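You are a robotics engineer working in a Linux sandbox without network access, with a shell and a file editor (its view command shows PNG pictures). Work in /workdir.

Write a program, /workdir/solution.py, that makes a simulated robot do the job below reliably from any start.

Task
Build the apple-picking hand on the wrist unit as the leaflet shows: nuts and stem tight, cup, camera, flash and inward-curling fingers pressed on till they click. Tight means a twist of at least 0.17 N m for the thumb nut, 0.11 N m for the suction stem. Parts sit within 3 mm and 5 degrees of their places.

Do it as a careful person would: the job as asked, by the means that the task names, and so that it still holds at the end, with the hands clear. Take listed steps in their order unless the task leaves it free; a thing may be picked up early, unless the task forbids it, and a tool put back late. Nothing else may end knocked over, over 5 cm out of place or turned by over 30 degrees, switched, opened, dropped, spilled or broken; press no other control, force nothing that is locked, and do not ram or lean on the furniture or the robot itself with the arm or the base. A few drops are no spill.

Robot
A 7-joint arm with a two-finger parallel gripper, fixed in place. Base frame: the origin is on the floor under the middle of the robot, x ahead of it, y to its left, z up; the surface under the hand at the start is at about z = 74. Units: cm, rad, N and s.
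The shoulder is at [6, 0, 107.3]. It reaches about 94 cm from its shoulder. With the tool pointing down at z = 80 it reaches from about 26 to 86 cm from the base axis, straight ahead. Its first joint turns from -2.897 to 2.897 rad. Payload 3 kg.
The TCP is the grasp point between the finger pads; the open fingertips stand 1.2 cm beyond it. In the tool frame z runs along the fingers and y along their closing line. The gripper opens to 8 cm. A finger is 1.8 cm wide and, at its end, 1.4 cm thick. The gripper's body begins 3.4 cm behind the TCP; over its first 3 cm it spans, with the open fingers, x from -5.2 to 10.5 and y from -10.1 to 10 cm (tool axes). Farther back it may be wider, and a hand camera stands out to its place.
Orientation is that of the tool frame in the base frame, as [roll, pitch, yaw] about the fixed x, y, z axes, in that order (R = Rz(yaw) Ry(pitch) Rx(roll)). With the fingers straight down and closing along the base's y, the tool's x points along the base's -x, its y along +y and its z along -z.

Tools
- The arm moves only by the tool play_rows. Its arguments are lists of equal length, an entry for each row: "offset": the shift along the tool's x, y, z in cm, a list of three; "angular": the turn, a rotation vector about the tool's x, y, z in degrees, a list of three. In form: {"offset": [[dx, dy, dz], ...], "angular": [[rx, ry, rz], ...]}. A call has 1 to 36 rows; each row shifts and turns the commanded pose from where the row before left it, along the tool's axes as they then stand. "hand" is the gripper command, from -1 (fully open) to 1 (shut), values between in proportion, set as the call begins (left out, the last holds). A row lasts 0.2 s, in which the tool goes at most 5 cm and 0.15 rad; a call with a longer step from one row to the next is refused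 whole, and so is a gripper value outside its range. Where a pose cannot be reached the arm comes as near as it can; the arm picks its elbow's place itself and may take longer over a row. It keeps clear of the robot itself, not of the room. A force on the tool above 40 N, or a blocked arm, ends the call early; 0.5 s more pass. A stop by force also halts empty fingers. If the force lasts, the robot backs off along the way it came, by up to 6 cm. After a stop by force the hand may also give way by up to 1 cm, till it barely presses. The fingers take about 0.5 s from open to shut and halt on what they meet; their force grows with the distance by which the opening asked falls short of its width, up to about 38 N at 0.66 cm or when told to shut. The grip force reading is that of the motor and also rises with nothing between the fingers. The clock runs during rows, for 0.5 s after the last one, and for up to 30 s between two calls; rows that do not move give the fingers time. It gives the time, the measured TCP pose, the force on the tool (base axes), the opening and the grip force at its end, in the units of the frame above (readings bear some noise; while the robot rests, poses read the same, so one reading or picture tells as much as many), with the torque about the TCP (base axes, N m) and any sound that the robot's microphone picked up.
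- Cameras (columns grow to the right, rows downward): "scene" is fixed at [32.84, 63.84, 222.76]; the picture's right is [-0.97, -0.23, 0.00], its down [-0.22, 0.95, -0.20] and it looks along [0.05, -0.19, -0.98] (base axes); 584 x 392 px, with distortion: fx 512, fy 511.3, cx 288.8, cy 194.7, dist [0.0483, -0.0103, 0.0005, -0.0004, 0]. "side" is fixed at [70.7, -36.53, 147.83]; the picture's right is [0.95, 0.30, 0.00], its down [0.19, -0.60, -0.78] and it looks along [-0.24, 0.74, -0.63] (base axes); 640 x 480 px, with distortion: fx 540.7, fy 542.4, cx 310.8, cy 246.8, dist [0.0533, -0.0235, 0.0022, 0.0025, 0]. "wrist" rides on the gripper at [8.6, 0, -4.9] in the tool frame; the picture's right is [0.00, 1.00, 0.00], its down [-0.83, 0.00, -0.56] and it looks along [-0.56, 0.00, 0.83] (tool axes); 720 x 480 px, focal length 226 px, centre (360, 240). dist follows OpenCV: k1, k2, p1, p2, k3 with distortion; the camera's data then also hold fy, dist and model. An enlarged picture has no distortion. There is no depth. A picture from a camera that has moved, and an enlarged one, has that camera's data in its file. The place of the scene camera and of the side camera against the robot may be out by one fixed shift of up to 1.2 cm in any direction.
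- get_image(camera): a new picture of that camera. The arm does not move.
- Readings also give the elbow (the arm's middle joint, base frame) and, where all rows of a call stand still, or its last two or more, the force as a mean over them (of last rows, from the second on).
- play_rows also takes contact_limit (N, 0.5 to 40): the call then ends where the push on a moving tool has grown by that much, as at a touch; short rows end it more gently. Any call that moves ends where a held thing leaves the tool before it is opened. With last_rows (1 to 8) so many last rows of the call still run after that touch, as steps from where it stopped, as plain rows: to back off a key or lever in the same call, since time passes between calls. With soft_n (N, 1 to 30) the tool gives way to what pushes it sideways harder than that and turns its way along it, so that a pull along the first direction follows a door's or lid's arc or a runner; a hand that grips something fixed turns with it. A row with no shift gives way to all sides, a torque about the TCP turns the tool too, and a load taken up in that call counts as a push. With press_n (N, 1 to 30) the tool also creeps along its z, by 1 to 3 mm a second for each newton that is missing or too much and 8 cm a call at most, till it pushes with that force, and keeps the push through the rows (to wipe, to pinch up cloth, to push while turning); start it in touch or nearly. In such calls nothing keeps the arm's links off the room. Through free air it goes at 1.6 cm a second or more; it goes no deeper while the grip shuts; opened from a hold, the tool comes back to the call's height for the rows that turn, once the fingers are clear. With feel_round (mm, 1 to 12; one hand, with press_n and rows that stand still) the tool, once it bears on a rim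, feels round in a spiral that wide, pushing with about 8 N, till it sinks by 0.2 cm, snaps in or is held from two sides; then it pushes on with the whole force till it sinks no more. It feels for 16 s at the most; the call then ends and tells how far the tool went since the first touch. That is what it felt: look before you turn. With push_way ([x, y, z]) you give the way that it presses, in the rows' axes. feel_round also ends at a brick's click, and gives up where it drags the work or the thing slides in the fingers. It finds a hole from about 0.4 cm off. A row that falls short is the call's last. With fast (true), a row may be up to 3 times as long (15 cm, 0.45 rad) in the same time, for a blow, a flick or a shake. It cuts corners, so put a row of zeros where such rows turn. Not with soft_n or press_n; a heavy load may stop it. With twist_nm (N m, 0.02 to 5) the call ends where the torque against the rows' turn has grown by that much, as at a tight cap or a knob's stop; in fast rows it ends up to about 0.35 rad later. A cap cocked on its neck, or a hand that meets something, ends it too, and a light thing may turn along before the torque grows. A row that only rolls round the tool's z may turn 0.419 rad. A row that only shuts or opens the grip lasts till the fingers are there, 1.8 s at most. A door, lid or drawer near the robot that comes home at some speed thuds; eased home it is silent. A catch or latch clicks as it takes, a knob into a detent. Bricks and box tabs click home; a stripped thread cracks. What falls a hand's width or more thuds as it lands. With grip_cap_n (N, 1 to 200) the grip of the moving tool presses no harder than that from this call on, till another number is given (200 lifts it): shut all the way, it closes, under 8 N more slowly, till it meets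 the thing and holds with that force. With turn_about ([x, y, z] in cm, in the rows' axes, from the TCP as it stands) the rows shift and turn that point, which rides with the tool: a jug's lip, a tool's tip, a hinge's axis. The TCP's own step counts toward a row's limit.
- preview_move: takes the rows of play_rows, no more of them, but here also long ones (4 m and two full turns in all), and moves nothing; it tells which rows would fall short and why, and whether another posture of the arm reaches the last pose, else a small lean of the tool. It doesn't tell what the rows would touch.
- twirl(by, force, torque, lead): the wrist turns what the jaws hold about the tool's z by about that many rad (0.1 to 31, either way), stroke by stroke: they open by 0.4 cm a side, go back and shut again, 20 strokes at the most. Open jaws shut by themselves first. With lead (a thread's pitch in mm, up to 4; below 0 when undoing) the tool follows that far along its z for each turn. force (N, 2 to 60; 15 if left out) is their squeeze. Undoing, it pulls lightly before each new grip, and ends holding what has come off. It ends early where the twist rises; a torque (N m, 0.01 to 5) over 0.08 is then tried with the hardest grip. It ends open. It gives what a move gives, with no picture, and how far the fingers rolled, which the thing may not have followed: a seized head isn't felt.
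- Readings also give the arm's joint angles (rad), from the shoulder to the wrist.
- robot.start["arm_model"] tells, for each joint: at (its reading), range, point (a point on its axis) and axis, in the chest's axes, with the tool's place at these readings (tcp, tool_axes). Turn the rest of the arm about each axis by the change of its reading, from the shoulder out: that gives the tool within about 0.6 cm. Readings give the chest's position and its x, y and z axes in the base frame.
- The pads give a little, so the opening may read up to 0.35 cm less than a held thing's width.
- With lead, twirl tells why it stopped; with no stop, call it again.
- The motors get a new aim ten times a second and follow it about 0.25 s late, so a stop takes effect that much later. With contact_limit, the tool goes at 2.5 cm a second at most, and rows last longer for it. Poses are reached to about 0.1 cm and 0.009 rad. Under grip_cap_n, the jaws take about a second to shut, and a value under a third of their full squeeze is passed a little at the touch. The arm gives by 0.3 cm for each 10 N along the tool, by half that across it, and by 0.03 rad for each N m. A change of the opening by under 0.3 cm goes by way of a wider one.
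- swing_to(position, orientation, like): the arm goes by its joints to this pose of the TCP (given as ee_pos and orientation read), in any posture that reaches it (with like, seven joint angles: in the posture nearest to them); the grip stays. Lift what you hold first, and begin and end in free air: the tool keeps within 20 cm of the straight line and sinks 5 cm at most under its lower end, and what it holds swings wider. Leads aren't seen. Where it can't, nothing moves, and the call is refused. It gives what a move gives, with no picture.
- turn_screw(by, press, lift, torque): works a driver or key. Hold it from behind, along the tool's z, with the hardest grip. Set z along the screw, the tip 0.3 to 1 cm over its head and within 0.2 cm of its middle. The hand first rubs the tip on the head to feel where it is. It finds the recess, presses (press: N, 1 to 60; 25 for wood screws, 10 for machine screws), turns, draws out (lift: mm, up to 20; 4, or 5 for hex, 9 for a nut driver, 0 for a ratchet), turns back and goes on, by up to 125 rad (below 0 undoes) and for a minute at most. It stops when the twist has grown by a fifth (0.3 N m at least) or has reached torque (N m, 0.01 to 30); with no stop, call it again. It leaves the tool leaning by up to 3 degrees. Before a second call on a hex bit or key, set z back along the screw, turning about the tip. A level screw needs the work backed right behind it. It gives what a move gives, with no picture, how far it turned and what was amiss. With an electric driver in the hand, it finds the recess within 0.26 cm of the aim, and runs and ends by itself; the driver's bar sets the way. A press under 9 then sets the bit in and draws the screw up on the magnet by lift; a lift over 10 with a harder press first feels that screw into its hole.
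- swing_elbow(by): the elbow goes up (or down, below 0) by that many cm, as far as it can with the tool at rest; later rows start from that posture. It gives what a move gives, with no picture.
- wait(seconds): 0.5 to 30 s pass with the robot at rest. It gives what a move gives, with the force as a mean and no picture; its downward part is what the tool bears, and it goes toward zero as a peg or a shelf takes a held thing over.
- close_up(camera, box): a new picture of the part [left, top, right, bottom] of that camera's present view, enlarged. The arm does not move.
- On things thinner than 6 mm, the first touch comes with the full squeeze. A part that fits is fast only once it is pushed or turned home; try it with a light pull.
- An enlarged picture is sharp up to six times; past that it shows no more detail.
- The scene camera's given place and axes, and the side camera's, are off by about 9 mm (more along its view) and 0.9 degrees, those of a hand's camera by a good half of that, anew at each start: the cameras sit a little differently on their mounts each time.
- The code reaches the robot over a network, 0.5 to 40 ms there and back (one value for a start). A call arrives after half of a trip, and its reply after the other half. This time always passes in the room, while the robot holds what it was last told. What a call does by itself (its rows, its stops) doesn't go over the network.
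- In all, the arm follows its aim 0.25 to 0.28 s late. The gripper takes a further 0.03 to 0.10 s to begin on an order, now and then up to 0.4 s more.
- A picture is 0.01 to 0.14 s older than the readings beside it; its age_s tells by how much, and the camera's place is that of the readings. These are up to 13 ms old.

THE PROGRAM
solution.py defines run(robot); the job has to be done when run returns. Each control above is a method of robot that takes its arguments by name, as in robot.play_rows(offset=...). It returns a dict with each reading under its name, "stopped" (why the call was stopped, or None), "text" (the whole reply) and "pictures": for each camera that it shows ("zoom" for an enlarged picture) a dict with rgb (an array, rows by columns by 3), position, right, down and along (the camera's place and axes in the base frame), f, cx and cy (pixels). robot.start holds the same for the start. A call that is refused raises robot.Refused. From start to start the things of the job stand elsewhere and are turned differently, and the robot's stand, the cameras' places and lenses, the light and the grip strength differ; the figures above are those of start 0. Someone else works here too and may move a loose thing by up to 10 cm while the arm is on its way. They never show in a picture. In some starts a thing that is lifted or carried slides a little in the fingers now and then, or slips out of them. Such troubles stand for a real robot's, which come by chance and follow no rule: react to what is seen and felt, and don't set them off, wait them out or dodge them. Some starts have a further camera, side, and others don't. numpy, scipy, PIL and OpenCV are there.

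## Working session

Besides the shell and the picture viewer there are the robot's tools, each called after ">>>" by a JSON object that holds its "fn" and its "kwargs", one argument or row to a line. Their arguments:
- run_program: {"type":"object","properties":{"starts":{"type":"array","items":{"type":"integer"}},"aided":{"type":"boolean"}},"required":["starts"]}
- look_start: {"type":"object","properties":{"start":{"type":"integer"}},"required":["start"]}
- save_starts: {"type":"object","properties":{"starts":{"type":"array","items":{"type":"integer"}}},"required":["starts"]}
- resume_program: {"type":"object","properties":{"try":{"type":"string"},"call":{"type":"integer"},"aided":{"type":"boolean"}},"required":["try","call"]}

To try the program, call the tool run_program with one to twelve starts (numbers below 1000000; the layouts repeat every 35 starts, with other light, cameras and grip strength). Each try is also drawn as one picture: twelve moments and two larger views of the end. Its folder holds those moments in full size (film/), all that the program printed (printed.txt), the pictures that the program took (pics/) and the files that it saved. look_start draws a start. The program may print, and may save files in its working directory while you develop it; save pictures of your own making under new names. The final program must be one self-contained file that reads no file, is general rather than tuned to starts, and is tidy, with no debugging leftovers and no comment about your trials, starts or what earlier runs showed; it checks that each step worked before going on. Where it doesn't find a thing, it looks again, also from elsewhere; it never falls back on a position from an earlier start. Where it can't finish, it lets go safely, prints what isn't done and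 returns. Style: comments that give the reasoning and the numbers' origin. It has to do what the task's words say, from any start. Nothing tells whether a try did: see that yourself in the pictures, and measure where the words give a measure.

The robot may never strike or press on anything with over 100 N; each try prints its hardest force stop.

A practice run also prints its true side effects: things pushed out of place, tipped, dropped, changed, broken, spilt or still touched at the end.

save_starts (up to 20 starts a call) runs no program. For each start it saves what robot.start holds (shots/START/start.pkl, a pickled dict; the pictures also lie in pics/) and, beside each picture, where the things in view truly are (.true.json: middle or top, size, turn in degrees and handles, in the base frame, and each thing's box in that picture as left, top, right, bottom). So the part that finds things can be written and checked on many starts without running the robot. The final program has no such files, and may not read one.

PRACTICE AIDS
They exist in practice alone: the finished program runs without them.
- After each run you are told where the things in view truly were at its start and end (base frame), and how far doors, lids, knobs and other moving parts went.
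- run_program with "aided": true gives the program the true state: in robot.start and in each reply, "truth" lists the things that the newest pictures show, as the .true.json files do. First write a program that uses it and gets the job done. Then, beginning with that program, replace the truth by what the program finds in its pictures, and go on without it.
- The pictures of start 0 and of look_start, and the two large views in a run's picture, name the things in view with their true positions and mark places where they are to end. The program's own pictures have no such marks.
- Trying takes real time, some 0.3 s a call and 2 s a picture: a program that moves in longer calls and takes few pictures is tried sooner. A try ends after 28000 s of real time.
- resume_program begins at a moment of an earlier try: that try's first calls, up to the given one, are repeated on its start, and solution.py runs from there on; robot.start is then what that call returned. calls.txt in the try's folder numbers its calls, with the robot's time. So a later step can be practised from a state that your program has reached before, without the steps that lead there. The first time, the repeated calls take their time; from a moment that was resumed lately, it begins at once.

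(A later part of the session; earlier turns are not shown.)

```bash
cd /workdir; ls; ls dev dev/src; wc -l dev/src/*.py; grep -n "def leaflet_shape" -A25 dev/src/b_shapes.py
```

```text
bak
dev
pics
runs
shots
solution.py
start0
dev:
ba0.py
base0.py
build.py
dbg.py
e2.py
ed.py
exp1.py
exp2.py
fit_parts.py
fit_parts2.py
fit_unit.py
fit_unit2.py
geo.py
lib.py
mc.py
mont.py
odd.sh
rv.py
scene2.pkl
scene3.pkl
scene6.pkl
shapefit.py
show.sh
src
t_a.py
t_b.py
t_cal.py
t_dir.py
t_mc.py
t_plan.py
t_prof.py
t_seq.py
t_stats.py
t_survey.py
t_unit.py
tw.py
unit.pkl
unit2.pkl
units.pkl
x_drop.py
x_exp.py
x_log.py
x_survey.py

dev/src:
a_geometry.py
b_shapes.py
c_vision.py
d_arm.py
e_scene.py
f_plan.py
g_job.py
   230 dev/src/a_geometry.py
   203 dev/src/b_shapes.py
   284 dev/src/c_vision.py
   228 dev/src/d_arm.py
   218 dev/src/e_scene.py
   466 dev/src/f_plan.py
   530 dev/src/g_job.py
  2159 total
51:def leaflet_shape():
52-    """A board that leans back from its lower edge, the origin, over a flat foot."""
53-    leaning = pose(R=rot(-32 * DEG * X))
54-    return Shape([(apply(leaning, box(-21.3, 21.3, 0, 0.3, 0, 31.3)), PALE),
55-                  (box(-21.2, 21.2, 0.3, 16.6, 0, 0.2), ANY)], step=0.35)
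56-
57-
58-def board_shape():
59-    return Shape([(slab(*BOARD[:2], 0, BOARD[2]), WARM)]
60-                 + [(cylinder(0.45, BOARD[2], 2.1, at=(x, 0), n=8), ANY) for x in (-6, 0, 6)], step=0.14)
61-
62-
63-def finger_shape():
64-    """A square socket and a blade of four straight pieces that curls toward -x."""
65-    knots = ((1.96, -0.37, 0.6), (4.55, 0.31, 1.29), (7.03, 0.5, 1.5), (9.22, -0.1, 0.9), (10.83, -1.2, -0.2))
66-    blade = [box(inner, outer, -0.89, 0.89, z, z) for z, inner, outer in knots]
67-    pad = [box(inner - 0.28, inner, -0.85, 0.85, z, z) for z, inner, _ in knots[2:]]
68-    return Shape([(slab(0.99, 0.99, 0, 1.96), PALE)]
69-                 + [(np.r_[a, b], PALE) for a, b in zip(blade, blade[1:])]
70-                 + [(np.r_[a, b], GREEN) for a, b in zip(pad, pad[1:])])
71-
72-
73-@dataclass(eq=False)
74-class Kind:
75-    """A kind of thing.
76-
```

```bash
cd /workdir; cat dev/src/a_geometry.py dev/src/b_shapes.py
```

```text
"""Builds the apple-picking hand on the wrist unit, in the order of the leaflet.

The hand camera does all the seeing.  Every thing is described by a small solid
model, and a thing is found by laying its model's edges and colours over the
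pictures.  The unit is found first and serves as the target that calibrates the
camera's mount; then the table is surveyed.  Each part is looked at again before
it is gripped, in the fingers before it goes on, and in its place afterwards.

Lengths are in cm, angles in rad, forces in N; a pose is a 4 x 4 matrix.
"""
import functools
import itertools
from dataclasses import dataclass, field

import cv2
import numpy as np
from scipy.spatial import ConvexHull
from scipy.spatial.transform import Rotation

# ---------------------------------------------------------------- geometry

X, Y, Z = np.eye(3)
TURN = 2 * np.pi
DEG = np.pi / 180


def norm(v):
    return np.linalg.norm(v, axis=-1)


def unit(v):
    return v / np.maximum(norm(v), 1e-12)[..., None]


def rot(vector):
    return cv2.Rodrigues(np.asarray(vector, float))[0]


def rotvec(R):
    return Rotation.from_matrix(R).as_rotvec()


def rot_onto(a, b):
    """The shortest rotation that takes direction a to direction b."""
    axis = np.cross(a, b)
    return rot((unit(axis) if norm(axis) > 1e-9 else Y) * np.arctan2(norm(axis), a @ b))


def pose(position=(0, 0, 0), R=None, yaw=0.0):
    T = np.eye(4)
    T[:3, :3] = rot(yaw * Z) if R is None else R
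    T[:3, 3] = position
    return T


def inv(T):
    return pose(-T[:3, :3].T @ T[:3, 3], T[:3, :3].T)


def apply(T, points):
    return np.asarray(points) @ T[:3, :3].T + T[:3, 3]


def shifted(T, by):
    return pose(T[:3, 3] + by, T[:3, :3])


def apart(A, B):
    """Distance and angle between two poses."""
    return norm(A[:3, 3] - B[:3, 3]), norm(rotvec(A[:3, :3].T @ B[:3, :3]))


def heading(angle):
    return np.array([np.cos(angle), np.sin(angle), 0.0])


def bearing_of(vector):
    return np.arctan2(vector[1], vector[0])


def yaws(n, span=TURN):
    return np.array([pose(yaw=span * k / n) for k in range(n)])


def attitudes(step, fold):
    """All attitudes, about step apart, of a thing that looks the same in so many turns about its z."""
    n = int(2 * TURN / step ** 2)
    spins = yaws(int(TURN / fold / step) + 1, TURN / fold) if fold else [pose()]
    # The thing's axis runs over the sphere in a spiral that turns by the golden angle.
    return [pose(yaw=2.39996 * k) @ pose(R=rot(np.arccos(1 - (2 * k + 1) / n) * Y)) @ spin
            for k in range(n) for spin in spins]


def grid(middle, radius, step):
    """Points at the height of middle, in a disc round it."""
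    xy = np.mgrid[-radius:radius:step, -radius:radius:step].reshape(2, -1).T
    return middle + np.c_[xy, np.zeros(len(xy))][norm(xy) < radius]


def thinned(points, step):
    """Indices of one point in each cube of that size."""
    return np.sort(np.unique(np.floor(points / step + 0.37), axis=0, return_index=True)[1])


def box(x0, x1, y0, y1, z0, z1):
    return np.array(list(itertools.product((x0, x1), (y0, y1), (z0, z1))), float)


def slab(hx, hy, z0, z1, x=0.0):
    return box(x - hx, x + hx, -hy, hy, z0, z1)


def lathe(*profile, at=(0, 0), n=24):
    """Corners of a round solid from (radius, z) pairs; one flat looks along +x."""
    a = (np.arange(n) + 0.5) * TURN / n
    grow = 2 / (1 + np.cos(np.pi / n))          # the polygon straddles the circle
    return np.concatenate([np.c_[at[0] + grow * r * np.cos(a), at[1] + grow * r * np.sin(a),
                                 np.full(n, z)] for r, z in profile])


def cylinder(r, z0, z1, **where):
    return lathe((r, z0), (r, z1), **where)


class Solids:
    """A union of convex solids, each given by its corners."""

    def __init__(self, corners):
        self.hulls = [ConvexHull(c) for c in corners]
        planes = [h.equations[np.unique(np.round(h.equations, 5) + 0.0, axis=0, return_index=True)[1]]
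                  for h in self.hulls]
        self.planes = np.concatenate(planes)
        self.first = np.cumsum([0] + [len(p) for p in planes[:-1]])
        self.corners = np.concatenate(corners)
        self.middle = (self.corners.min(0) + self.corners.max(0)) / 2
        self.radius = norm(self.corners - self.middle).max()

    def distances(self, points):
        """A lower bound of each point's distance from each solid; negative inside."""
        return np.maximum.reduceat(points @ self.planes[:, :3].T + self.planes[:, 3], self.first, axis=1)

    def cast(self, origins, directions):
        """How far each ray goes till it enters a solid (inf if it never does)."""
        height = origins @ self.planes[:, :3].T + self.planes[:, 3] + 0.004
        rate = directions @ self.planes[:, :3].T
        t = -height / np.where(np.abs(rate) < 1e-9, 1e-9, rate)
        enter = np.maximum(np.maximum.reduceat(np.where(rate <= -1e-9, t, 0), self.first, axis=1), 0)
        leave = np.minimum.reduceat(np.where(rate > -1e-9, t, 1e4), self.first, axis=1)
        return np.where(enter < leave, enter, np.inf).min(1)

    def hides(self, points, eye):
        way = unit(eye - points)
        return self.cast(points + 0.03 * way, way) < norm(eye - points)


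class Shape(Solids):
    """Coloured solids, with points along their edges and over their faces."""

    def __init__(self, solids, step=0.1):
        super().__init__([corners for corners, _ in solids])
        self._sample_edges(step)
        self._sample_faces(step, np.array([colour for _, colour in solids]))
        skin = np.r_[self.edge, self.face]
        self.skin = skin[thinned(skin, 3 * step)]
        self.centre = self.face.mean(0)         # about the centre of its weight
        self._outlooks = {}

    def _buried(self, points, owner):
        d = self.distances(points)
        d[np.arange(len(points)), owner] = 1
        return (d < 0).any(1)

    def _sample_edges(self, step):
        rows = []
        for k, hull in enumerate(self.hulls):
            normals = hull.equations[:, :3]
            for i, (triangle, neighbours) in enumerate(zip(hull.simplices, hull.neighbors)):
                for corner, j in enumerate(neighbours):
                    if j > i and normals[i] @ normals[j] < 0.99999:
                        a, b = hull.points[np.delete(triangle, corner)]
                        n = max(1, round(norm(b - a) / step))
                        rows += [(k, *(a + (b - a) * (m + 0.5) / n), *unit(b - a), *normals[i], *normals[j])
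                                 for m in range(n)]
        rows = np.array(rows)
        owner, (P, along, n1, n2) = rows[:, 0].astype(int), np.split(rows[:, 1:], 4, axis=1)
        # An edge doesn't show where other solids cover both its faces, or carry one on flush.
        cos, e = (n1 * n2).sum(1, keepdims=True), 0.004
        b1 = self._buried(P + e * n1 + 3 * e * unit(n1 * cos - n2), owner)
        b2 = self._buried(P + e * n2 + 3 * e * unit(n2 * cos - n1), owner)
        keep = ~((b1 & b2) | ((b1 | b2) & ~self._buried(P + 2 * e * unit(n1 + n2), owner)))
        self.edge, self.along, self.n1, self.n2 = P[keep], along[keep], n1[keep], n2[keep]
        self.sharp = cos[keep, 0] < 0.88        # blunter edges show only as an outline

    def _sample_faces(self, step, colours):
        triangles = np.concatenate([h.points[h.simplices] for h in self.hulls])
        normals = np.concatenate([h.equations[:, :3] for h in self.hulls])
        owner = np.concatenate([np.full(len(h.simplices), k) for k, h in enumerate(self.hulls)])
        area = norm(np.cross(triangles[:, 1] - triangles[:, 0], triangles[:, 2] - triangles[:, 0])) / 2
        random = np.random.default_rng(0)
        i = random.choice(len(area), int(area.sum() / (1.5 * step) ** 2), p=area / area.sum())
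        P = (triangles[i] * random.dirichlet((1, 1, 1), len(i))[..., None]).sum(1)
        keep = thinned(P, 2.5 * step)
        keep = keep[~self._buried(P[keep] + 0.004 * normals[i[keep]], owner[i[keep]])]
        self.face, self.normal, self.colour = P[keep], normals[i[keep]], colours[owner[i[keep]]]

    def edges_from(self, eye):
        """Indices of the edge points that show from there."""
        way = eye - self.edge
        f1, f2 = (way * self.n1).sum(1) > 0, (way * self.n2).sum(1) > 0
        i = np.flatnonzero(np.where(self.sharp, f1 | f2, f1 ^ f2))
        return i[~self.hides(self.edge[i], eye)]

    def faces_from(self, eye):
        """Indices of the face points that show from there, each as often as its slant allows."""
        slant = (unit(eye - self.face) * self.normal).sum(1)
        i = np.flatnonzero(slant > 0.15 + 0.85 * (np.arange(len(slant)) * 0.618 % 1))
        return i[~self.hides(self.face[i], eye)]

    def outlook(self, eye):
        """A few of the edge and face points that show from about that side, kept for reuse."""
        key = tuple(np.round(unit(eye - self.middle) * 5))
        if key not in self._outlooks:
            eye = self.middle + 35 * unit(np.array(key))
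            edges, faces = self.edges_from(eye), self.faces_from(eye)
            few = int(np.clip(12 * self.radius, 40, 120))
            self._outlooks[key] = tuple(i[np.linspace(0, len(i) - 1, min(n, len(i))).astype(int)]
                                        for i, n in ((edges, few), (faces, few // 2)))
        return self._outlooks[key]


# ---------------------------------------------------------------- the things
# All sizes were measured on enlarged pictures of the things.  A part's frame has its origin
# in the middle of its underside and z up; the unit's frame lies on the table, with x toward
# the flash's bracket and y toward the leaflet.

PALE, DARK, RED, WARM, GREEN, BLUE, ANY = range(7)

STUDS = (30 * DEG, 150 * DEG, 270 * DEG)        # bearings round the unit's shaft
CHANNELS = (90 * DEG, 210 * DEG, 330 * DEG)
STUD_CIRCLE = 4.8
DISC_TOP = 5.8
BRACKET_TOP = 4.6
PEG_OUT = 9.7
PLATE = (8.46, 6.97, 0.8)                       # half length, half width, height
BOARD = (9.0, 3.5, 1.17)


def hole(r, z, at=(0, 0)):
    """A hole shows only by its rim, so it is a wafer of no set colour."""
    return cylinder(r, z - 0.02, z + 0.012, at=at, n=16), ANY


def turned(bearings, solids):
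    return [(apply(pose(yaw=a), corners), colour) for a in bearings for corners, colour in solids]


def unit_shape():
    solids = [(slab(*PLATE[:2], 0, PLATE[2]), RED),
              (cylinder(4.8, PLATE[2], 1.95), PALE), (cylinder(4.15, 1.95, 5.2), PALE),
              (cylinder(6.19, 5.2, DISC_TOP, n=48), DARK),
              (slab(11.39, 2.27, 4.1, BRACKET_TOP), PALE),
              (cylinder(0.59, DISC_TOP, 9.7, n=16), PALE),
              (lathe((0.4, 9.7), (0.4, 10.7), (0.3, 10.8), n=16), PALE),
              (lathe((0.5, BRACKET_TOP), (0.5, 5.57), (0.35, 5.77), at=(PEG_OUT, 0), n=16), PALE),
              (np.r_[slab(0.5, 0.9, BRACKET_TOP, 5.5, -PEG_OUT), slab(0.35, 0.75, 5.5, 5.8, -PEG_OUT)], PALE)]
    solids += [(cylinder(0.4, PLATE[2], 0.9, at=at, n=8), PALE)
               for at in itertools.product((-7.24, 7.24), (-5.71, 5.71))]
    stud = dict(at=(STUD_CIRCLE, 0), n=12)
    solids += turned(STUDS, [(cylinder(0.64, DISC_TOP, 7.45, **stud), PALE),
                             (lathe((0.29, 7.45), (0.29, 9.37), (0.21, 9.45), **stud), PALE)])
    # A channel is three walls, each with a lip that flares outward.
    knee, lip = 6.35, 6.72
    walls = [box(5.67, 5.82, -1.05, 1.05, DISC_TOP, knee),
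             np.r_[box(5.67, 5.82, -1.05, 1.05, knee, knee), box(5.8, 5.97, -1.05, 1.05, lip, lip)]]
    for side in ((1, 1, 1), (1, -1, 1)):
        walls += [side * box(2.4, 5.96, 1.05, 1.2, DISC_TOP, knee),
                  side * np.r_[box(2.4, 5.96, 1.05, 1.2, knee, knee), box(2.4, 5.96, 1.19, 1.36, lip, lip)]]
    return Shape(solids + turned(CHANNELS, [(wall, PALE) for wall in walls]), step=0.14)


def leaflet_shape():
    """A board that leans back from its lower edge, the origin, over a flat foot."""
    leaning = pose(R=rot(-32 * DEG * X))
    return Shape([(apply(leaning, box(-21.3, 21.3, 0, 0.3, 0, 31.3)), PALE),
                  (box(-21.2, 21.2, 0.3, 16.6, 0, 0.2), ANY)], step=0.35)


def board_shape():
    return Shape([(slab(*BOARD[:2], 0, BOARD[2]), WARM)]
                 + [(cylinder(0.45, BOARD[2], 2.1, at=(x, 0), n=8), ANY) for x in (-6, 0, 6)], step=0.14)


def finger_shape():
    """A square socket and a blade of four straight pieces that curls toward -x."""
    knots = ((1.96, -0.37, 0.6), (4.55, 0.31, 1.29), (7.03, 0.5, 1.5), (9.22, -0.1, 0.9), (10.83, -1.2, -0.2))
    blade = [box(inner, outer, -0.89, 0.89, z, z) for z, inner, outer in knots]
    pad = [box(inner - 0.28, inner, -0.85, 0.85, z, z) for z, inner, _ in knots[2:]]
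    return Shape([(slab(0.99, 0.99, 0, 1.96), PALE)]
                 + [(np.r_[a, b], PALE) for a, b in zip(blade, blade[1:])]
                 + [(np.r_[a, b], GREEN) for a, b in zip(pad, pad[1:])])


@dataclass(eq=False)
class Kind:
    """A kind of thing.

    fold:  how many turns about its z look the same; 0 for a round thing.
    lies:  the directions that may point down when it has fallen over.
    holds: where the jaws may take it: (middle of the zone, closing line, width, how unwelcome).
    """
    name: str
    shape: Shape
    colour: int
    count: int = 1
    fold: int = 1
    lies: tuple = ()
    holds: tuple = ()

    def set_down(self, R):
        """Its pose in that attitude, touching level ground with its middle over the origin."""
        return pose(-np.r_[R[:2] @ self.shape.middle, (self.shape.corners @ R[2]).min()], R)

    def rest(self, down):
        """Its pose on level ground, on the side of its hull that faces about that way."""
        normals = ConvexHull(self.shape.corners).equations[:, :3]
        normal = normals[np.argmax(normals @ unit(np.array(down, float)))]
        return self.set_down(np.eye(3) if normal[2] < -0.999 else rot_onto(normal, -Z))

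    def twins(self):
        """The turns about its z that leave it the same."""
        return yaws(self.fold or 24)


def hold(z, width, x=0.0, line=Y, cost=0.0):
    return np.array([x, 0, z]), unit(np.array(line, float)), width, cost


UNIT = Kind('wrist unit', unit_shape(), DARK)
LEAFLET = Kind('leaflet', leaflet_shape(), PALE)
PEG_BOARD = Kind('peg board', board_shape(), WARM, fold=2)

GEAR = Kind('drive gear', Shape([(cylinder(1.84, 0, 1.54), WARM), hole(0.63, 1.54)]), WARM,
            fold=0, lies=(X,), holds=(hold(0.8, 3.68),))
KNUCKLE = Kind('knuckle block', Shape([
    (box(-1.79, -0.17, -0.97, 0.97, 0, 1.6), BLUE), (box(-0.17, 1.79, -0.97, 0.97, 0, 2.4), BLUE),
    (np.r_[slab(0.5, 0.58, 2.4, 3.6, 0.8), slab(0.37, 0.45, 3.8, 3.8, 0.8)], PALE)]), BLUE,
    count=3, lies=(Y, -Y, X, -X, (-0.7, 0, 0.7)),
    holds=(hold(1.5, 1.94, x=0.8), hold(1.0, 3.58, line=X, cost=2.0)))
COVER = Kind('three-armed cover', Shape(
    [(cylinder(3.16, 0, 0.58, n=32), PALE), (cylinder(1.37, 0.58, 2.2), PALE), hole(0.665, 2.2)]
    + turned((0, TURN / 3, 2 * TURN / 3), [(box(2.5, 4.3, -0.89, 0.89, 0, 0.58), PALE),
                                           (cylinder(1.01, 0, 0.58, at=(STUD_CIRCLE, 0), n=16), PALE),
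                                           hole(0.365, 0.58, (STUD_CIRCLE, 0))])), PALE,
    fold=3, lies=(Z,),
    holds=(*(hold(1.45, 2.74, line=heading(a * DEG)) for a in range(0, 60, 15)),
           hold(0.29, 2.02, x=STUD_CIRCLE, cost=6.0)))
NUT = Kind('thumb nut', Shape([(cylinder(0.62, 0, 1.13, n=16), WARM), (cylinder(1.22, 1.13, 2.46), RED),
                               hole(0.3, 2.46)]), RED,
           count=3, fold=0, lies=(X, (0.88, 0, -0.47), Z), holds=(hold(1.8, 2.44),))
STEM = Kind('suction stem', Shape([(lathe((1.19, 0), (1.19, 2.1), (1.1, 2.19)), WARM),
                                   (lathe((0.45, 2.19), (0.45, 3.0), (0.33, 3.16), n=16), WARM)]), WARM,
            fold=0, lies=(X,), holds=(hold(1.2, 2.38),))
CUP = Kind('suction cup', Shape([(cylinder(0.98, 0, 1.1), GREEN),
                                 (lathe((0.98, 1.1), (1.7, 1.56), (0.98, 1.9)), GREEN),
                                 (lathe((0.98, 1.9), (1.8, 2.25), (0.98, 2.55)), GREEN),
                                 (lathe((0.98, 2.43), (1.8, 2.85), (1.8, 2.93)), GREEN)]), GREEN,
           fold=0, lies=(Z, X, (0.9, 0, -0.42)), holds=(hold(2.4, 3.6), hold(0.5, 1.96, cost=2.0)))
FLASH = Kind('flash head', Shape([(cylinder(1.39, 0, 3.2), WARM), (cylinder(1.09, 3.2, 3.27), PALE)]), WARM,
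             fold=0, lies=(X, Z), holds=(hold(2.0, 2.78),))
CAMERA = Kind('fruit camera', Shape([(slab(1.25, 2.17, 0, 3.0), DARK)] + [
    solid for y in (-1.1, 1.1)
    for solid in ((cylinder(0.72, 3.0, 3.32, at=(0, y), n=16), ANY), hole(0.53, 3.32, (0, y)))]), DARK,
    fold=2, lies=(X, Y, Z), holds=(hold(2.0, 4.34), hold(2.0, 2.5, line=X)))
FINGER = Kind('curved finger', finger_shape(), PALE, count=3, lies=(Y, -Y, (1, 0, -0.07), -X),
              holds=(hold(9.4, 1.78, x=0.2), hold(8.1, 1.78, x=0.6, cost=0.5), hold(5.8, 1.78, x=0.9, cost=1.0),
                     hold(5.0, 0.99, x=0.84, line=(1, 0, -0.08), cost=2.0)))

PARTS = (KNUCKLE, NUT, CUP, FLASH, GEAR, STEM, CAMERA, COVER, FINGER)


def jaw_corners(opening):
    """The two jaws in the tool frame: a tip that carries the pad, and a shank that flares."""
    h = opening / 2
    tip = np.r_[box(-0.9, 0.9, h, h + 1.45, 1.2, 1.2), box(-0.95, 0.95, h, h + 1.6, -0.65, -0.65)]
    shank = np.r_[box(-0.95, 0.95, h + 0.1, h + 1.6, -0.65, -0.65), box(-1.05, 1.05, h + 0.1, h + 2.7, -3.5, -2.3)]
    return [corners * (1, side, 1) for side in (1, -1) for corners in (tip, shank)]


def hand_corners():
    """The gripper's body, the box on its back, and the hand camera on its strut."""
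    camera = apply(pose((9.3, 0, -6.5), rot(-34 * DEG * Y)), slab(1.35, 1.35, -1.35, 1.35))
    return [np.r_[slab(2.1, 10.2, -3.4, -3.4), slab(3.1, 10.4, -11.3, -8)],
            box(-5.2, -2, -1.7, 1.7, -8.6, -5), camera,
            np.r_[slab(0.6, 0.6, -7.6, -6.4, 9), slab(0.6, 0.6, -13, -10.5, 2.5)]]


@dataclass(eq=False)
class Thing:
    """A thing in the room."""
    kind: Kind
    pose: np.ndarray
    loose: bool = False     # a part that isn't built in yet
    parked: int = 0         # how often it has been put on a free spot

    @property
    def place(self):
        return self.pose[:3, 3]

    @property
    def middle(self):
        return apply(self.pose, self.kind.shape.middle)

    @property
    def corners(self):
        return apply(self.pose, self.kind.shape.corners)

    @property
    def skin(self):
        return apply(self.pose, self.kind.shape.skin)

    @property
    def upright(self):
        return self.pose[2, 2] > np.cos(10 * DEG)

    def sides(self):
        """The rests in which a fallen thing may be laid on a side, beginning with the one it is in."""
        sides = [down for down in self.kind.lies if abs(down[2]) < 0.5 and not self.upright]
        return [self.kind.rest(down) for down in sorted(sides, key=lambda down: self.pose[2, :3] @ down)]

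    def distance(self, points):
        return self.kind.shape.distances(apply(inv(self.pose), points)).min(1)
```

```bash
cd /workdir; cat dev/src/c_vision.py dev/src/d_arm.py
```

```text
# ---------------------------------------------------------------- seeing

# The hand camera in the tool frame, as the robot's data give it.
CAMERA_ON_TOOL = pose((8.6, 0, -4.9), rot(-34.24 * DEG * Y) @ rot(90 * DEG * Z))

# How well a pixel's class (columns) agrees with a surface's colour (rows).  Shaded steel reads
# as dark, as does the shaded side of anything; red and brass blend where they meet.
GRASS = 6                                       # a class that no part's colour agrees with
AGREEMENT = np.array([[1.0, 0.6, 0.0, 0.0, 0.2, 0.0, 0.2],
                      [0.2, 1.0, 0.0, 0.0, 0.0, 0.1, 0.0],
                      [0.0, 0.2, 1.0, 0.2, 0.0, 0.0, 0.0],
                      [0.0, 0.2, 0.2, 1.0, 0.0, 0.0, 0.0],
                      [0.1, 0.3, 0.0, 0.0, 1.0, 0.0, 0.0],
                      [0.0, 0.2, 0.0, 0.0, 0.0, 1.0, 0.0],
                      [0.8, 0.8, 0.8, 0.8, 0.8, 0.8, 0.8]], np.float32)

# The ways in which a fit may move a thing, as (shift, turn) in the base frame.
SLIDE = np.eye(6)[[0, 1]]
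LEVEL = np.eye(6)[[0, 1, 5]]
RAISED = np.eye(6)[[0, 1, 2, 5]]
FREE = np.eye(6)
BINS = 8                                        # edge directions told apart in a search
CELL = 4                                        # pixels to a cell of a view's depth map


def classify(rgb):
    """Each pixel's colour class.  The greys (table, steel) give the cast and the brightness."""
    rgb = cv2.GaussianBlur(rgb, (0, 0), 0.7) + 4
    some = rgb[::6, ::6].reshape(-1, 3)
    grey = some[(some.min(1) > 0.68 * some.max(1)) & (some.max(1) > 50) & (some.max(1) < 250)]
    if len(grey) < 50:
        grey = np.full((1, 3), 150.0)
    cast = np.median(grey / grey.mean(1, keepdims=True), axis=0)
    hue, saturation, value = cv2.split(cv2.cvtColor((rgb / cast).astype(np.float32), cv2.COLOR_RGB2HSV))
    value = value / np.percentile(grey.mean(1), 70)
    classes = np.array([RED, WARM, GRASS, GREEN, BLUE, RED], np.uint8)[np.digitize(hue, (18, 62, 125, 190, 280))]
    plain = saturation < 0.24 + 0.035 / np.maximum(value, 0.05)
    return np.where(plain, np.where(value < 0.58, DARK, PALE), classes).astype(np.uint8)


@dataclass
class Lens:
    """What calibration has found out about the hand camera."""
    mount: np.ndarray = field(default_factory=pose)             # true pose against the given one
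    offsets: list = field(default_factory=list)                 # the tool's readings against the camera's


class View:
    """A picture of the hand camera, and where it was taken from."""

    def __init__(self, picture, lens, opening, aim):
        self.lens, self.aim = lens, aim
        axes = np.array([picture[k] for k in ('right', 'down', 'along')], float)
        self.given = pose(picture['position'], rot(rotvec(axes.T)))
        self.f = picture['f']
        self.centre = np.array([picture['cx'], picture['cy']]) - 0.5      # pixels count from their middles
        self.hand = Solids(jaw_corners(max(opening - 0.1, 0)) + hand_corners()[:1])
        rgb = np.asarray(picture['rgb'], np.float32)
        self.size = np.array(rgb.shape[1::-1])
        self.classes = classify(rgb)
        # The root evens out grain and contrast between bright and dark places.
        self.tone = cv2.GaussianBlur(np.sqrt(rgb + 10), (0, 0), 0.8)
        grain = np.percentile(norm(self.tone[2:] - self.tone[:-2])[::4, ::4], 25) / 2
        self.faint = max(0.17, 5 * grain)       # the slope of an edge that counts by half
        self._ridges = None
        self.refresh()

    def refresh(self):
        """Takes over the latest calibration."""
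        given = shifted(self.given, np.mean(self.lens.offsets, axis=0))
        self.tool = given @ inv(CAMERA_ON_TOOL)
        self.pose = given @ self.lens.mount
        self.eye = self.pose[:3, 3]

    def local(self, points):
        return (points - self.eye) @ self.pose[:3, :3]

    def pixels(self, points):
        q = self.local(points)
        return self.centre + self.f * q[..., :2] / np.maximum(q[..., 2:], 0.1)

    def rays(self, pixels):
        return unit(np.c_[(pixels - self.centre) / self.f, np.ones(len(pixels))]) @ self.pose[:3, :3].T

    def scale(self, point):
        """Pixels to a cm at that point."""
        return self.f / max(self.local(point)[2], 1.0)

    def frames(self, points, border=1):
        uv = self.pixels(points)
        return ((uv >= border) & (uv <= self.size - 1 - border)).all(-1)

    def shows(self, points, others=(), border=1):
        """Which points are in the picture, hidden neither by the hand nor by those things."""
        shown = self.frames(points, border)
        screens = [(self.hand, self.tool)] + [(thing.kind.shape, thing.pose) for thing in others]
        for solids, T in screens:
            to_eye = self.eye - points[shown]
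            off_line = norm(np.cross(unit(to_eye), apply(T, solids.middle) - points[shown]))
            i = np.flatnonzero(shown)[off_line < solids.radius]
            if len(i):
                shown[i] = ~solids.hides(apply(inv(T), points[i]), apply(inv(T), self.eye))
        return shown

    def across(self, points, along):
        """The direction in the picture that crosses edges which run that way."""
        return unit(self.pixels(points + 0.01 * along) - self.pixels(points))[:, ::-1] * (1, -1)

    def crossings(self, uv, normal, reach):
        """The four strongest edges within reach on each line: their offsets in pixels and their worth."""
        steps = np.arange(-reach - 2, reach + 3, dtype=float)
        line = uv[:, None] + steps[None, :, None] * normal[:, None]
        beside = 1.5 * (normal[:, ::-1] * (1, -1))[:, None]
        tone = sum(cv2.remap(self.tone, (line + k * beside).astype(np.float32), None, cv2.INTER_LINEAR,
                             borderMode=cv2.BORDER_REPLICATE) for k in (-1, 0, 1)) / 3
        slope = norm(tone[:, 2:] - tone[:, :-2]) / 2
        a, b, c = slope[:, :-2], slope[:, 1:-1], slope[:, 2:]
        peak = (b >= a) & (b > c) & (b > self.faint / 3)
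        offset = steps[2:-2] + np.where(peak, (a - c) / 2 / np.minimum(a - 2 * b + c, -1e-9), 0)
        worth = peak * b ** 2 / (b ** 2 + self.faint ** 2) * (0.6 + 0.4 * b / (slope.max(1, keepdims=True) + 1e-6))
        best = np.argsort(-worth, axis=1)[:, :4]
        return np.take_along_axis(offset, best, 1), np.take_along_axis(worth, best, 1)

    def ridges(self, slack):
        """For each edge direction, how strong an edge lies within about slack cm of each pixel."""
        slack = int(np.clip(round(slack * self.scale(self.aim)), 1, 20))
        if self._ridges is None or self._ridges[0] != slack:
            gx, gy = (cv2.Sobel(self.tone, cv2.CV_32F, *order) / 8 for order in ((1, 0), (0, 1)))
            xx, yy, xy = (gx * gx).sum(2), (gy * gy).sum(2), (gx * gy).sum(2)
            power, angle = np.hypot(xx - yy, 2 * xy), np.arctan2(2 * xy, xx - yy) / 2
            worth = 255 * power / (power + (1.5 * self.faint) ** 2)
            disc = cv2.getStructuringElement(cv2.MORPH_ELLIPSE, (2 * slack + 1,) * 2)
            self._ridges = slack, np.array([
                cv2.dilate((worth * np.cos(angle - k * np.pi / BINS) ** 8).astype(np.uint8), disc)
                for k in range(BINS)])
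        return self._ridges[1]

    def forget(self):
        """Starts the map of how far away the known things are, with the hand alone."""
        self.refresh()
        self.depth = np.full(self.size[::-1] // CELL, np.inf, np.float32)
        self.learn(self.hand, self.tool)

    def learn(self, solids, T):
        """Enters a known thing into that map."""
        rows, columns = self.depth.shape
        uv = self.pixels(apply(T, solids.corners)) / CELL
        (u0, v0), (u1, v1) = (np.clip(c, 0, (columns, rows)).astype(int) for c in (uv.min(0), uv.max(0) + 1))
        if u1 > u0 and v1 > v0:
            grid = np.mgrid[v0:v1, u0:u1].reshape(2, -1).T[:, ::-1]
            rays = self.rays((grid + 0.5) * CELL - 0.5) @ T[:3, :3]
            eye = apply(inv(T), self.eye)[None]
            far = np.concatenate([solids.cast(eye, some) for some in np.array_split(rays, len(rays) // 2000 + 1)])
            self.depth[v0:v1, u0:u1] = np.minimum(self.depth[v0:v1, u0:u1], far.reshape(v1 - v0, -1))

    def sample(self, points):
        """Row and column of each point, and whether it is in the picture before all known things."""
        uv = np.round(self.pixels(points)).astype(int)
        inside = ((uv >= 0) & (uv < self.size)).all(-1)
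        u, v = uv[..., 0] * inside, uv[..., 1] * inside
        return v, u, inside & (norm(points - self.eye) < self.depth[v // CELL, u // CELL] + 0.5)


def edge_lines(thing, view, others, reach):
    """The thing's edge points that a view shows, and what the picture has across each of them."""
    shape, T = thing.kind.shape, thing.pose
    scale = view.scale(thing.middle)
    reach = int(np.clip(reach * scale, 3, 60))
    i = shape.edges_from(apply(inv(T), view.eye))
    i = i[::int(np.ceil(len(i) / 900)) or 1]
    i = i[view.shows(apply(T, shape.edge[i]), others, border=3)]
    if len(i) < 8:
        return None
    points = apply(T, shape.edge[i])
    normal = view.across(points, shape.along[i] @ T[:3, :3].T)
    return points, normal, reach, scale, *view.crossings(view.pixels(points), normal, reach)


def fit(thing, views, others=(), ways=LEVEL, reaches=(0.6, 0.3, 0.15), calibrate=False):
    """Moves a thing till its edges lie on those of the pictures, seeking them within each reach in turn.

    With calibrate, the camera's mount is fitted along with it.
    """
    for reach in reaches:
        rates, offsets, worths, wide, fine = [], [], [], [], []
        for view in views:
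            lines = edge_lines(thing, view, others, reach)
            if lines is None:
                continue
            points, normal, pixels, scale, offset, worth = lines
            q = view.local(points)
            # How far each point moves across its edge, in pixels, for a shift in the camera's axes.
            slant = (normal * q[:, :2]).sum(1) / q[:, 2]
            pull = np.c_[normal, -slant] * view.f / q[:, 2:]
            push = pull @ view.pose[:3, :3].T
            rate = np.c_[push, np.cross(points - thing.middle, push)] @ ways.T
            rates.append(np.c_[rate, -pull, -np.cross(q, pull)] if calibrate else rate)
            offsets.append(offset)
            worths.append(worth)
            wide.append(np.full(len(q), pixels / 2))
            fine.append(np.full(len(q), max(0.8, pixels / 6, 0.012 * scale)))   # models hold to 0.012 cm
        if not rates:
            return
        J, offset, worth, wide, fine = map(np.concatenate, (rates, offsets, worths, wide, fine))
        # Damping keeps still what the pictures leave open; a turn is weighed by the thing's size.
        stiffness = norm(ways * np.repeat((1, thing.kind.shape.radius), 3))
        damping = np.diag(np.r_[stiffness, (1, 1, 1, 30, 30, 30)][:J.shape[1]] ** 2) * 5 / reach ** 2
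        x = np.zeros(J.shape[1])
        for share in np.linspace(0, 1, 12):     # each point trusts near edges more and more
            sigma = wide ** (1 - share) * fine ** share
            weight = worth * np.exp(-((offset - (J @ x)[:, None]) / sigma[:, None]) ** 2 / 2)
            total = weight.sum(1)
            goal = (weight * offset).sum(1) / np.maximum(total, 1e-9)
            weighted = J.T * (total / (total + 0.2) / sigma ** 2)
            x = np.linalg.solve(weighted @ J + damping, weighted @ goal)
        move, middle = x[:len(ways)] @ ways, thing.middle
        thing.pose = pose(middle + move[:3], rot(move[3:])) @ pose(-middle) @ thing.pose
        if calibrate:
            views[0].lens.mount = views[0].lens.mount @ pose(x[-6:-3], rot(x[-3:]))
            for view in views:
                view.refresh()


def likeness(thing, views, others=()):
    """How well the pictures bear a thing out (0 to 1), and how many whole sights of it they hold."""
    shape, T = thing.kind.shape, thing.pose
    edges = colours = sights = 0.0
    for view in views:
        if not view.frames(thing.corners[::3]).any():
            continue
        i = shape.faces_from(apply(inv(T), view.eye))
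        points = apply(T, shape.face[i])
        shown = view.shows(points, others)
        lines = edge_lines(thing, view, others, 0.1) if shown.any() else None
        if lines is not None:
            *_, scale, offset, worth = lines
            u, v = np.round(view.pixels(points[shown])).astype(int).T
            hit = worth * np.exp(-(offset / max(1.3, 0.06 * scale)) ** 2 / 2)
            edges += shown.mean() * hit.max(1).mean()
            colours += shown.mean() * AGREEMENT[shape.colour[i[shown]], view.classes[v, u]].mean()
            sights += shown.mean()
    return (edges * colours / sights ** 2 if sights else 0.0), sights


def best_fit(kind, starts, views, others, ways, enough=1.0):
    """Fits a thing from each of those poses till one is good enough; gives the best likeness, sights and pose."""
    best = (-1.0, 0.0, None)
    for start in starts:
        trial = Thing(kind, start)
        fit(trial, views, others, ways, (0.5, 0.3, 0.15, 0.1))
        best = max(best, (*likeness(trial, views, others), trial.pose), key=lambda entry: entry[0])
        if best[0] > enough:
            break
    return best


def matches(kind, turns, spots, views, slack):
    """Tries a kind of thing in each of those poses on each spot; gives the best for each spot.

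    Edges count within slack cm.  Returns the scores and the poses.
    """
    shape = kind.shape
    scores, chosen = np.zeros(len(spots)), np.zeros(len(spots), int)
    tiles = np.unique(np.floor(spots[:, :2] / 10), axis=0, return_inverse=True)[1].ravel()
    for tile in np.unique(tiles):               # within a tile the same points show
        j = np.flatnonzero(tiles == tile)
        here, middle = spots[j, None].astype(np.float32), spots[j].mean(0)
        near = [view for view in views if view.frames(spots[j]).any()]
        for k, T in enumerate(turns):
            sums = np.zeros((4, len(j)))
            for view in near:
                e, f = shape.outlook(apply(inv(T), view.eye - middle))
                points = apply(T, np.r_[shape.edge[e], shape.face[f]])
                normal = view.across(points[:len(e)] + middle, shape.along[e] @ T[:3, :3].T)
                bins = np.round(np.arctan2(normal[:, 1], normal[:, 0]) * BINS / np.pi).astype(int) % BINS
                (ve, vf), (ue, uf), (se, sf) = (np.split(a, [len(e)], axis=1) for a in view.sample(here + points))
                sums += ((view.ridges(slack)[bins, ve, ue] * se).mean(1) / 255, se.mean(1),
                         (AGREEMENT[shape.colour[f], view.classes[vf, uf]] * sf).mean(1), sf.mean(1))
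            score = sums[0] / (sums[1] + 0.2) * sums[2] / (sums[3] + 0.2)      # a glimpse proves little
            better = score > scores[j]
            scores[j[better]], chosen[j[better]] = score[better], k
    return scores, [shifted(turns[k], spot) for k, spot in zip(chosen, spots)]


# ---------------------------------------------------------------- the arm

# Link lengths from the arm's model: shoulder to elbow, elbow to wrist, the wrist's offset from
# the tool's axis, and from there to the TCP.  The forearm's own axis is bent down by KINK.
UPPER_ARM, FOREARM, WRIST_OFFSET, TOOL_LENGTH, KINK = 32.66, 39.28, 8.8, 20.7, 12.1 * DEG
ROW_SHIFT, ROW_TURN, ROW_ROLL, ROWS = 4.5, 0.14, 0.41, 36       # just within a call's limits
GIVE = np.array([0.015, 0.015, 0.03])                           # cm for each N, in the tool's axes


class Trouble(Exception):
    """A step went wrong in a way that a new look and a new try may mend."""


@dataclass
class Posture:
    """How the arm stands, elbow up, for a place and a direction of the tool."""
    hub: np.ndarray         # where the wrist's offset meets the tool's axis
    wrist: np.ndarray
    elbow: np.ndarray
    zero: np.ndarray        # the tool's axes with the last joint at zero
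    slack: float            # how much farther the arm could stretch
    bend: float             # the sixth joint; the wrist is singular where it is zero


class Arm:
    """The robot's controls, in terms of poses.  It keeps track of the commanded pose, the aim."""

    def __init__(self, robot):
        self.robot = robot
        start, model = robot.start, robot.start['arm_model']
        self.shoulder = np.array(start['chest position']) + np.array(model['point'][0]) @ start['chest axes']
        self.roll_range = np.array(model['range'][6])
        self.lens = Lens()
        self.heard = []
        self._read(start)
        self.aim = self.at

    def _read(self, reply):
        self.reply, self.stopped = reply, reply['stopped']
        self.at = pose(reply['ee_pos'], Rotation.from_euler('xyz', reply['orientation']).as_matrix())
        self.width = reply['grip_width']
        self.force = np.array(reply.get('mean force', reply['contact_force']))
        self.last_joint = reply['joint angles'][6]
        if reply.get('heard'):
            self.heard.append(str(reply['heard']))

    # -- kinematics

    def posture(self, position, way):
        hub = position - TOOL_LENGTH * way
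        back = unit((self.shoulder - hub) * (1, 1, 0))
        side = first = unit(back - (back @ way) * way)
        for _ in range(4):                      # the wrist's offset lies in the forearm's plane
            wrist = hub + WRIST_OFFSET * side
            span, out = norm(wrist - self.shoulder), unit(wrist - self.shoulder)
            up = unit(Z - out[2] * out)
            along = (UPPER_ARM ** 2 - FOREARM ** 2 + span ** 2) / (2 * span)
            elbow = self.shoulder + along * out + np.sqrt(max(UPPER_ARM ** 2 - along ** 2, 0)) * up
            forearm = rot(KINK * np.cross(up, out)) @ unit(wrist - elbow)
            athwart = (forearm @ way) * way - forearm
            side = unit(athwart + 0.1 * side)
        bend = np.arctan2(norm(athwart), forearm @ way) * (1 if athwart @ first > 0 else -1)
        return Posture(hub, wrist, elbow, np.c_[side, np.cross(way, side), way], UPPER_ARM + FOREARM - span, bend)

    def roll_of(self, T, posture=None):
        """The last joint's angle for a pose, counted about the middle of its range."""
        x = T[:3, 0] @ (posture or self.posture(T[:3, 3], T[:3, 2])).zero
        middle = self.roll_range.mean()
        return (np.arctan2(x[1], x[0]) - middle + np.pi) % TURN - np.pi + middle

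    def rolled(self, position, way, roll):
        return pose(position, self.posture(position, way).zero @ rot(roll * Z))

    def strain(self, T):
        """How near a pose is to the arm's limits: about 0 when far, inf when beyond."""
        posture = self.posture(T[:3, 3], T[:3, 2])
        room = np.abs(self.roll_of(T, posture) - self.roll_range.mean()) - np.ptp(self.roll_range) / 2
        if not (0.6 < posture.slack < 45 and posture.bend > 0.1 and room < -0.15):
            return np.inf
        return (0.5 * max(0, 4 - posture.slack) + 5 * max(0, 0.5 - posture.bend)
                + 3 * max(0, room + 0.5) + 0.1 * (room + np.pi))

    def eased(self, T):
        """That pose, drawn in and rolled just so far that the arm takes it with ease."""
        position, way = T[:3, 3].copy(), T[:3, 2]
        while self.posture(position, way).slack < 3 and norm((position - self.shoulder)[:2]) > 40:
            position += unit((self.shoulder - position) * (1, 1, 0))
        roll = self.roll_of(pose(position, T[:3, :3]))
        return self.rolled(position, way, np.clip(roll, *(self.roll_range + (0.35, -0.35))))

    def line(self, goal, step=ROW_SHIFT):
        """Poses, a row apart, straight to a goal that is turned by little."""
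        start = self.aim
        shift, turn = goal[:3, 3] - start[:3, 3], rotvec(start[:3, :3].T @ goal[:3, :3])
        n = int(max(1, np.ceil(norm(shift) / step), np.ceil(norm(turn) / ROW_TURN)))
        return [pose(start[:3, 3] + shift * k / n, start[:3, :3] @ rot(turn * k / n)) for k in range(1, n + 1)]

    def swing(self, goal):
        """Poses from the aim to a goal, both included, that roll the way the last joint allows.

        Near that joint's limits the elbow gives way, so only its reading tells on which side it is.
        """
        start = self.aim
        rolls = [self.roll_of(start), self.roll_of(goal)]
        rolls[0] += TURN * round((self.last_joint - rolls[0]) / TURN)
        n = int(max(2, norm(goal[:3, 3] - start[:3, 3]) / 2, abs(rolls[1] - rolls[0]) / 0.1,
                    norm(goal[:3, 2] - start[:3, 2]) / 0.1))
        mixes = [(1 - t) * start + t * goal for t in np.linspace(0, 1, n + 1)]
        return [self.rolled(T[:3, 3], unit(T[:3, 2]), roll) for T, roll in zip(mixes, np.linspace(*rolls, n + 1))]

    def paced(self, path):
        """Rows along a path of poses, each as long as a row may be."""
        path = [self.aim] + list(path)
        lengths = [max(d / ROW_SHIFT, a / ROW_TURN) for d, a in map(apart, path, path[1:])]
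        marks = np.r_[0, np.cumsum(lengths)]
        rows = []
        for mark in np.linspace(0, marks[-1], int(marks[-1]) + 2)[1:]:
            k = min(np.searchsorted(marks, mark, 'right'), len(lengths)) - 1
            t, (a, b) = (mark - marks[k]) / max(lengths[k], 1e-9), path[k:k + 2]
            rows.append(pose((1 - t) * a[:3, 3] + t * b[:3, 3], a[:3, :3] @ rot(t * rotvec(a[:3, :3].T @ b[:3, :3]))))
        return rows

    # -- moving

    def _rows(self, poses):
        steps = [inv(a) @ b for a, b in zip([self.aim] + poses, poses)]
        return dict(offset=[s[:3, 3].round(4).tolist() for s in steps],
                    angular=[(rotvec(s[:3, :3]) / DEG).round(4).tolist() for s in steps])

    def _call(self, control, **arguments):
        try:
            return control(**arguments)
        except self.robot.Refused as refusal:
            raise Trouble(f'the robot refused: {refusal}') from refusal

    def downward(self):
        """That direction in the tool's axes."""
        return (-Z @ self.at[:3, :3]).tolist()

    def _relaxed(self):
        """Where the tool would be if nothing pushed it."""
        R = self.at[:3, :3]
        return self.at[:3, 3] - R @ (GIVE * (self.force @ R))

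    def play(self, poses, opening=None, **options):
        """Runs a row to each pose; tells whether all of them ran."""
        if opening is not None:
            options['hand'] = float(np.clip(1 - opening / 4, -1, 1))
        for k in range(0, len(poses), ROWS):
            some = poses[k:k + ROWS]
            far = apart(self.aim, some[-1])[0] > 10
            self._read(self._call(self.robot.play_rows, **self._rows(some), **options))
            # The robot doesn't tell its aim.  It stays within 0.1 cm and 0.01 rad of the readings,
            # so it is taken from them where they differ more, and drawn toward them on long ways.
            position, R = some[-1][:3, 3], some[-1][:3, :3]
            turn = rotvec(R.T @ self.at[:3, :3])
            miss = norm(position - self._relaxed())
            if not (self.stopped or 'press_n' in options) and (miss > 1.5 or norm(turn) > 0.15):
                self.stopped = 'the arm falls short'
            if self.stopped or 'press_n' in options or miss > 0.25:
                position = self._relaxed()
            self.aim = pose(position, R @ rot(turn * (1 if norm(turn) > 0.035 else 0.3 * far)))
            if self.stopped:
                return False
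        return True

    def roll(self, by, lead=0.0, wait=0, **options):
        """Turns the tool about its z, following a thread of that pitch, after some rows for the jaws."""
        n = int(abs(by) / ROW_ROLL) + 1
        return self.play([self.aim] * wait + [self.aim @ pose(lead * by * k / n / TURN * Z, yaw=by * k / n)
                                              for k in range(1, n + 1)], **options)

    def twist(self, readings):
        """The mean torque about the vertical that the resting tool feels; one reading errs by 0.025 N m."""
        return np.mean([self._call(self.robot.wait, seconds=0.5)['wrist_torque'][2] for _ in range(readings)])

    def rest(self, rows=2, **options):
        return self.play([self.aim] * rows, **options)

    def move(self, goal, step=ROW_SHIFT, **options):
        return self.play(self.line(goal, step), **options)

    def home_in(self, goal, point=(0, 0, 0), **options):
        """Goes the last bit to a goal in three moves, and takes out the mean error that their ends show.

        The joints stick and slip by about 0.05 cm anew with each move, so one reading tells
        little.  The error is judged at a point that rides with the tool.
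        """
        meant, shift, turn = self.aim, np.zeros(3), np.zeros(3)
        for k in (1, 2, 3):
            shift += (apply(meant, point) - apply(self.at, point)) / k
            turn += rotvec(meant[:3, :3] @ self.at[:3, :3].T) / (k + 1)
            meant = pose(meant[:3, 3] + (goal - meant)[:3, 3] / (4 - k), goal[:3, :3])
            anchor = apply(meant, point)
            if not self.move(pose(anchor + shift, rot(turn)) @ pose(-anchor) @ meant, **options):
                return False
        if norm(apply(goal, point) - apply(self.at, point)) > 0.4:
            self.stopped = 'the arm falls short'
        return not self.stopped

    # -- looking

    def view(self, picture, aim):
        """The readings of the tool and of its camera differ by a shift that stays the same."""
        self.lens.offsets.append((self.at @ CAMERA_ON_TOOL)[:3, 3] - picture['position'])
        return View(picture, self.lens, self.width, aim)

    def look(self, points, border=0.0):
        """A picture of the part of the camera's view that holds those points, or comes nearest to them."""
        given = self.robot.start['pictures']['wrist']
        size = np.array(given['rgb'].shape[1::-1])
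        q = apply(inv(self.at @ CAMERA_ON_TOOL @ self.lens.mount), points)
        depth = np.maximum(q[:, 2:], 1.0)
        uv = (given['cx'], given['cy']) + given['f'] * q[:, :2] / depth
        spare = 4 + border * given['f'] / depth.mean()
        low, high = np.clip(uv.min(0) - spare, 0, size), np.clip(uv.max(0) + spare, 0, size)
        share = np.clip(((high - low) / size).max(), 1 / 6, 1)          # sharp up to six times
        span = np.ceil(share * 120).astype(int) * size // 120
        corner = np.clip(np.round((low + high - span) / 2), 0, size - span).astype(int)
        reply = self._call(self.robot.close_up, camera='wrist', box=[*corner.tolist(), *(corner + span).tolist()])
        return self.view(reply['pictures']['zoom'], np.mean(points, axis=0))


def pointing_down(position, bearing, pitch=0.0):
    """A tool pose with its camera toward that bearing; pitch swings the tips toward the camera's side."""
    return pose(position, rot(bearing * Z) @ rot(np.pi * X) @ rot(pitch * Y))
```

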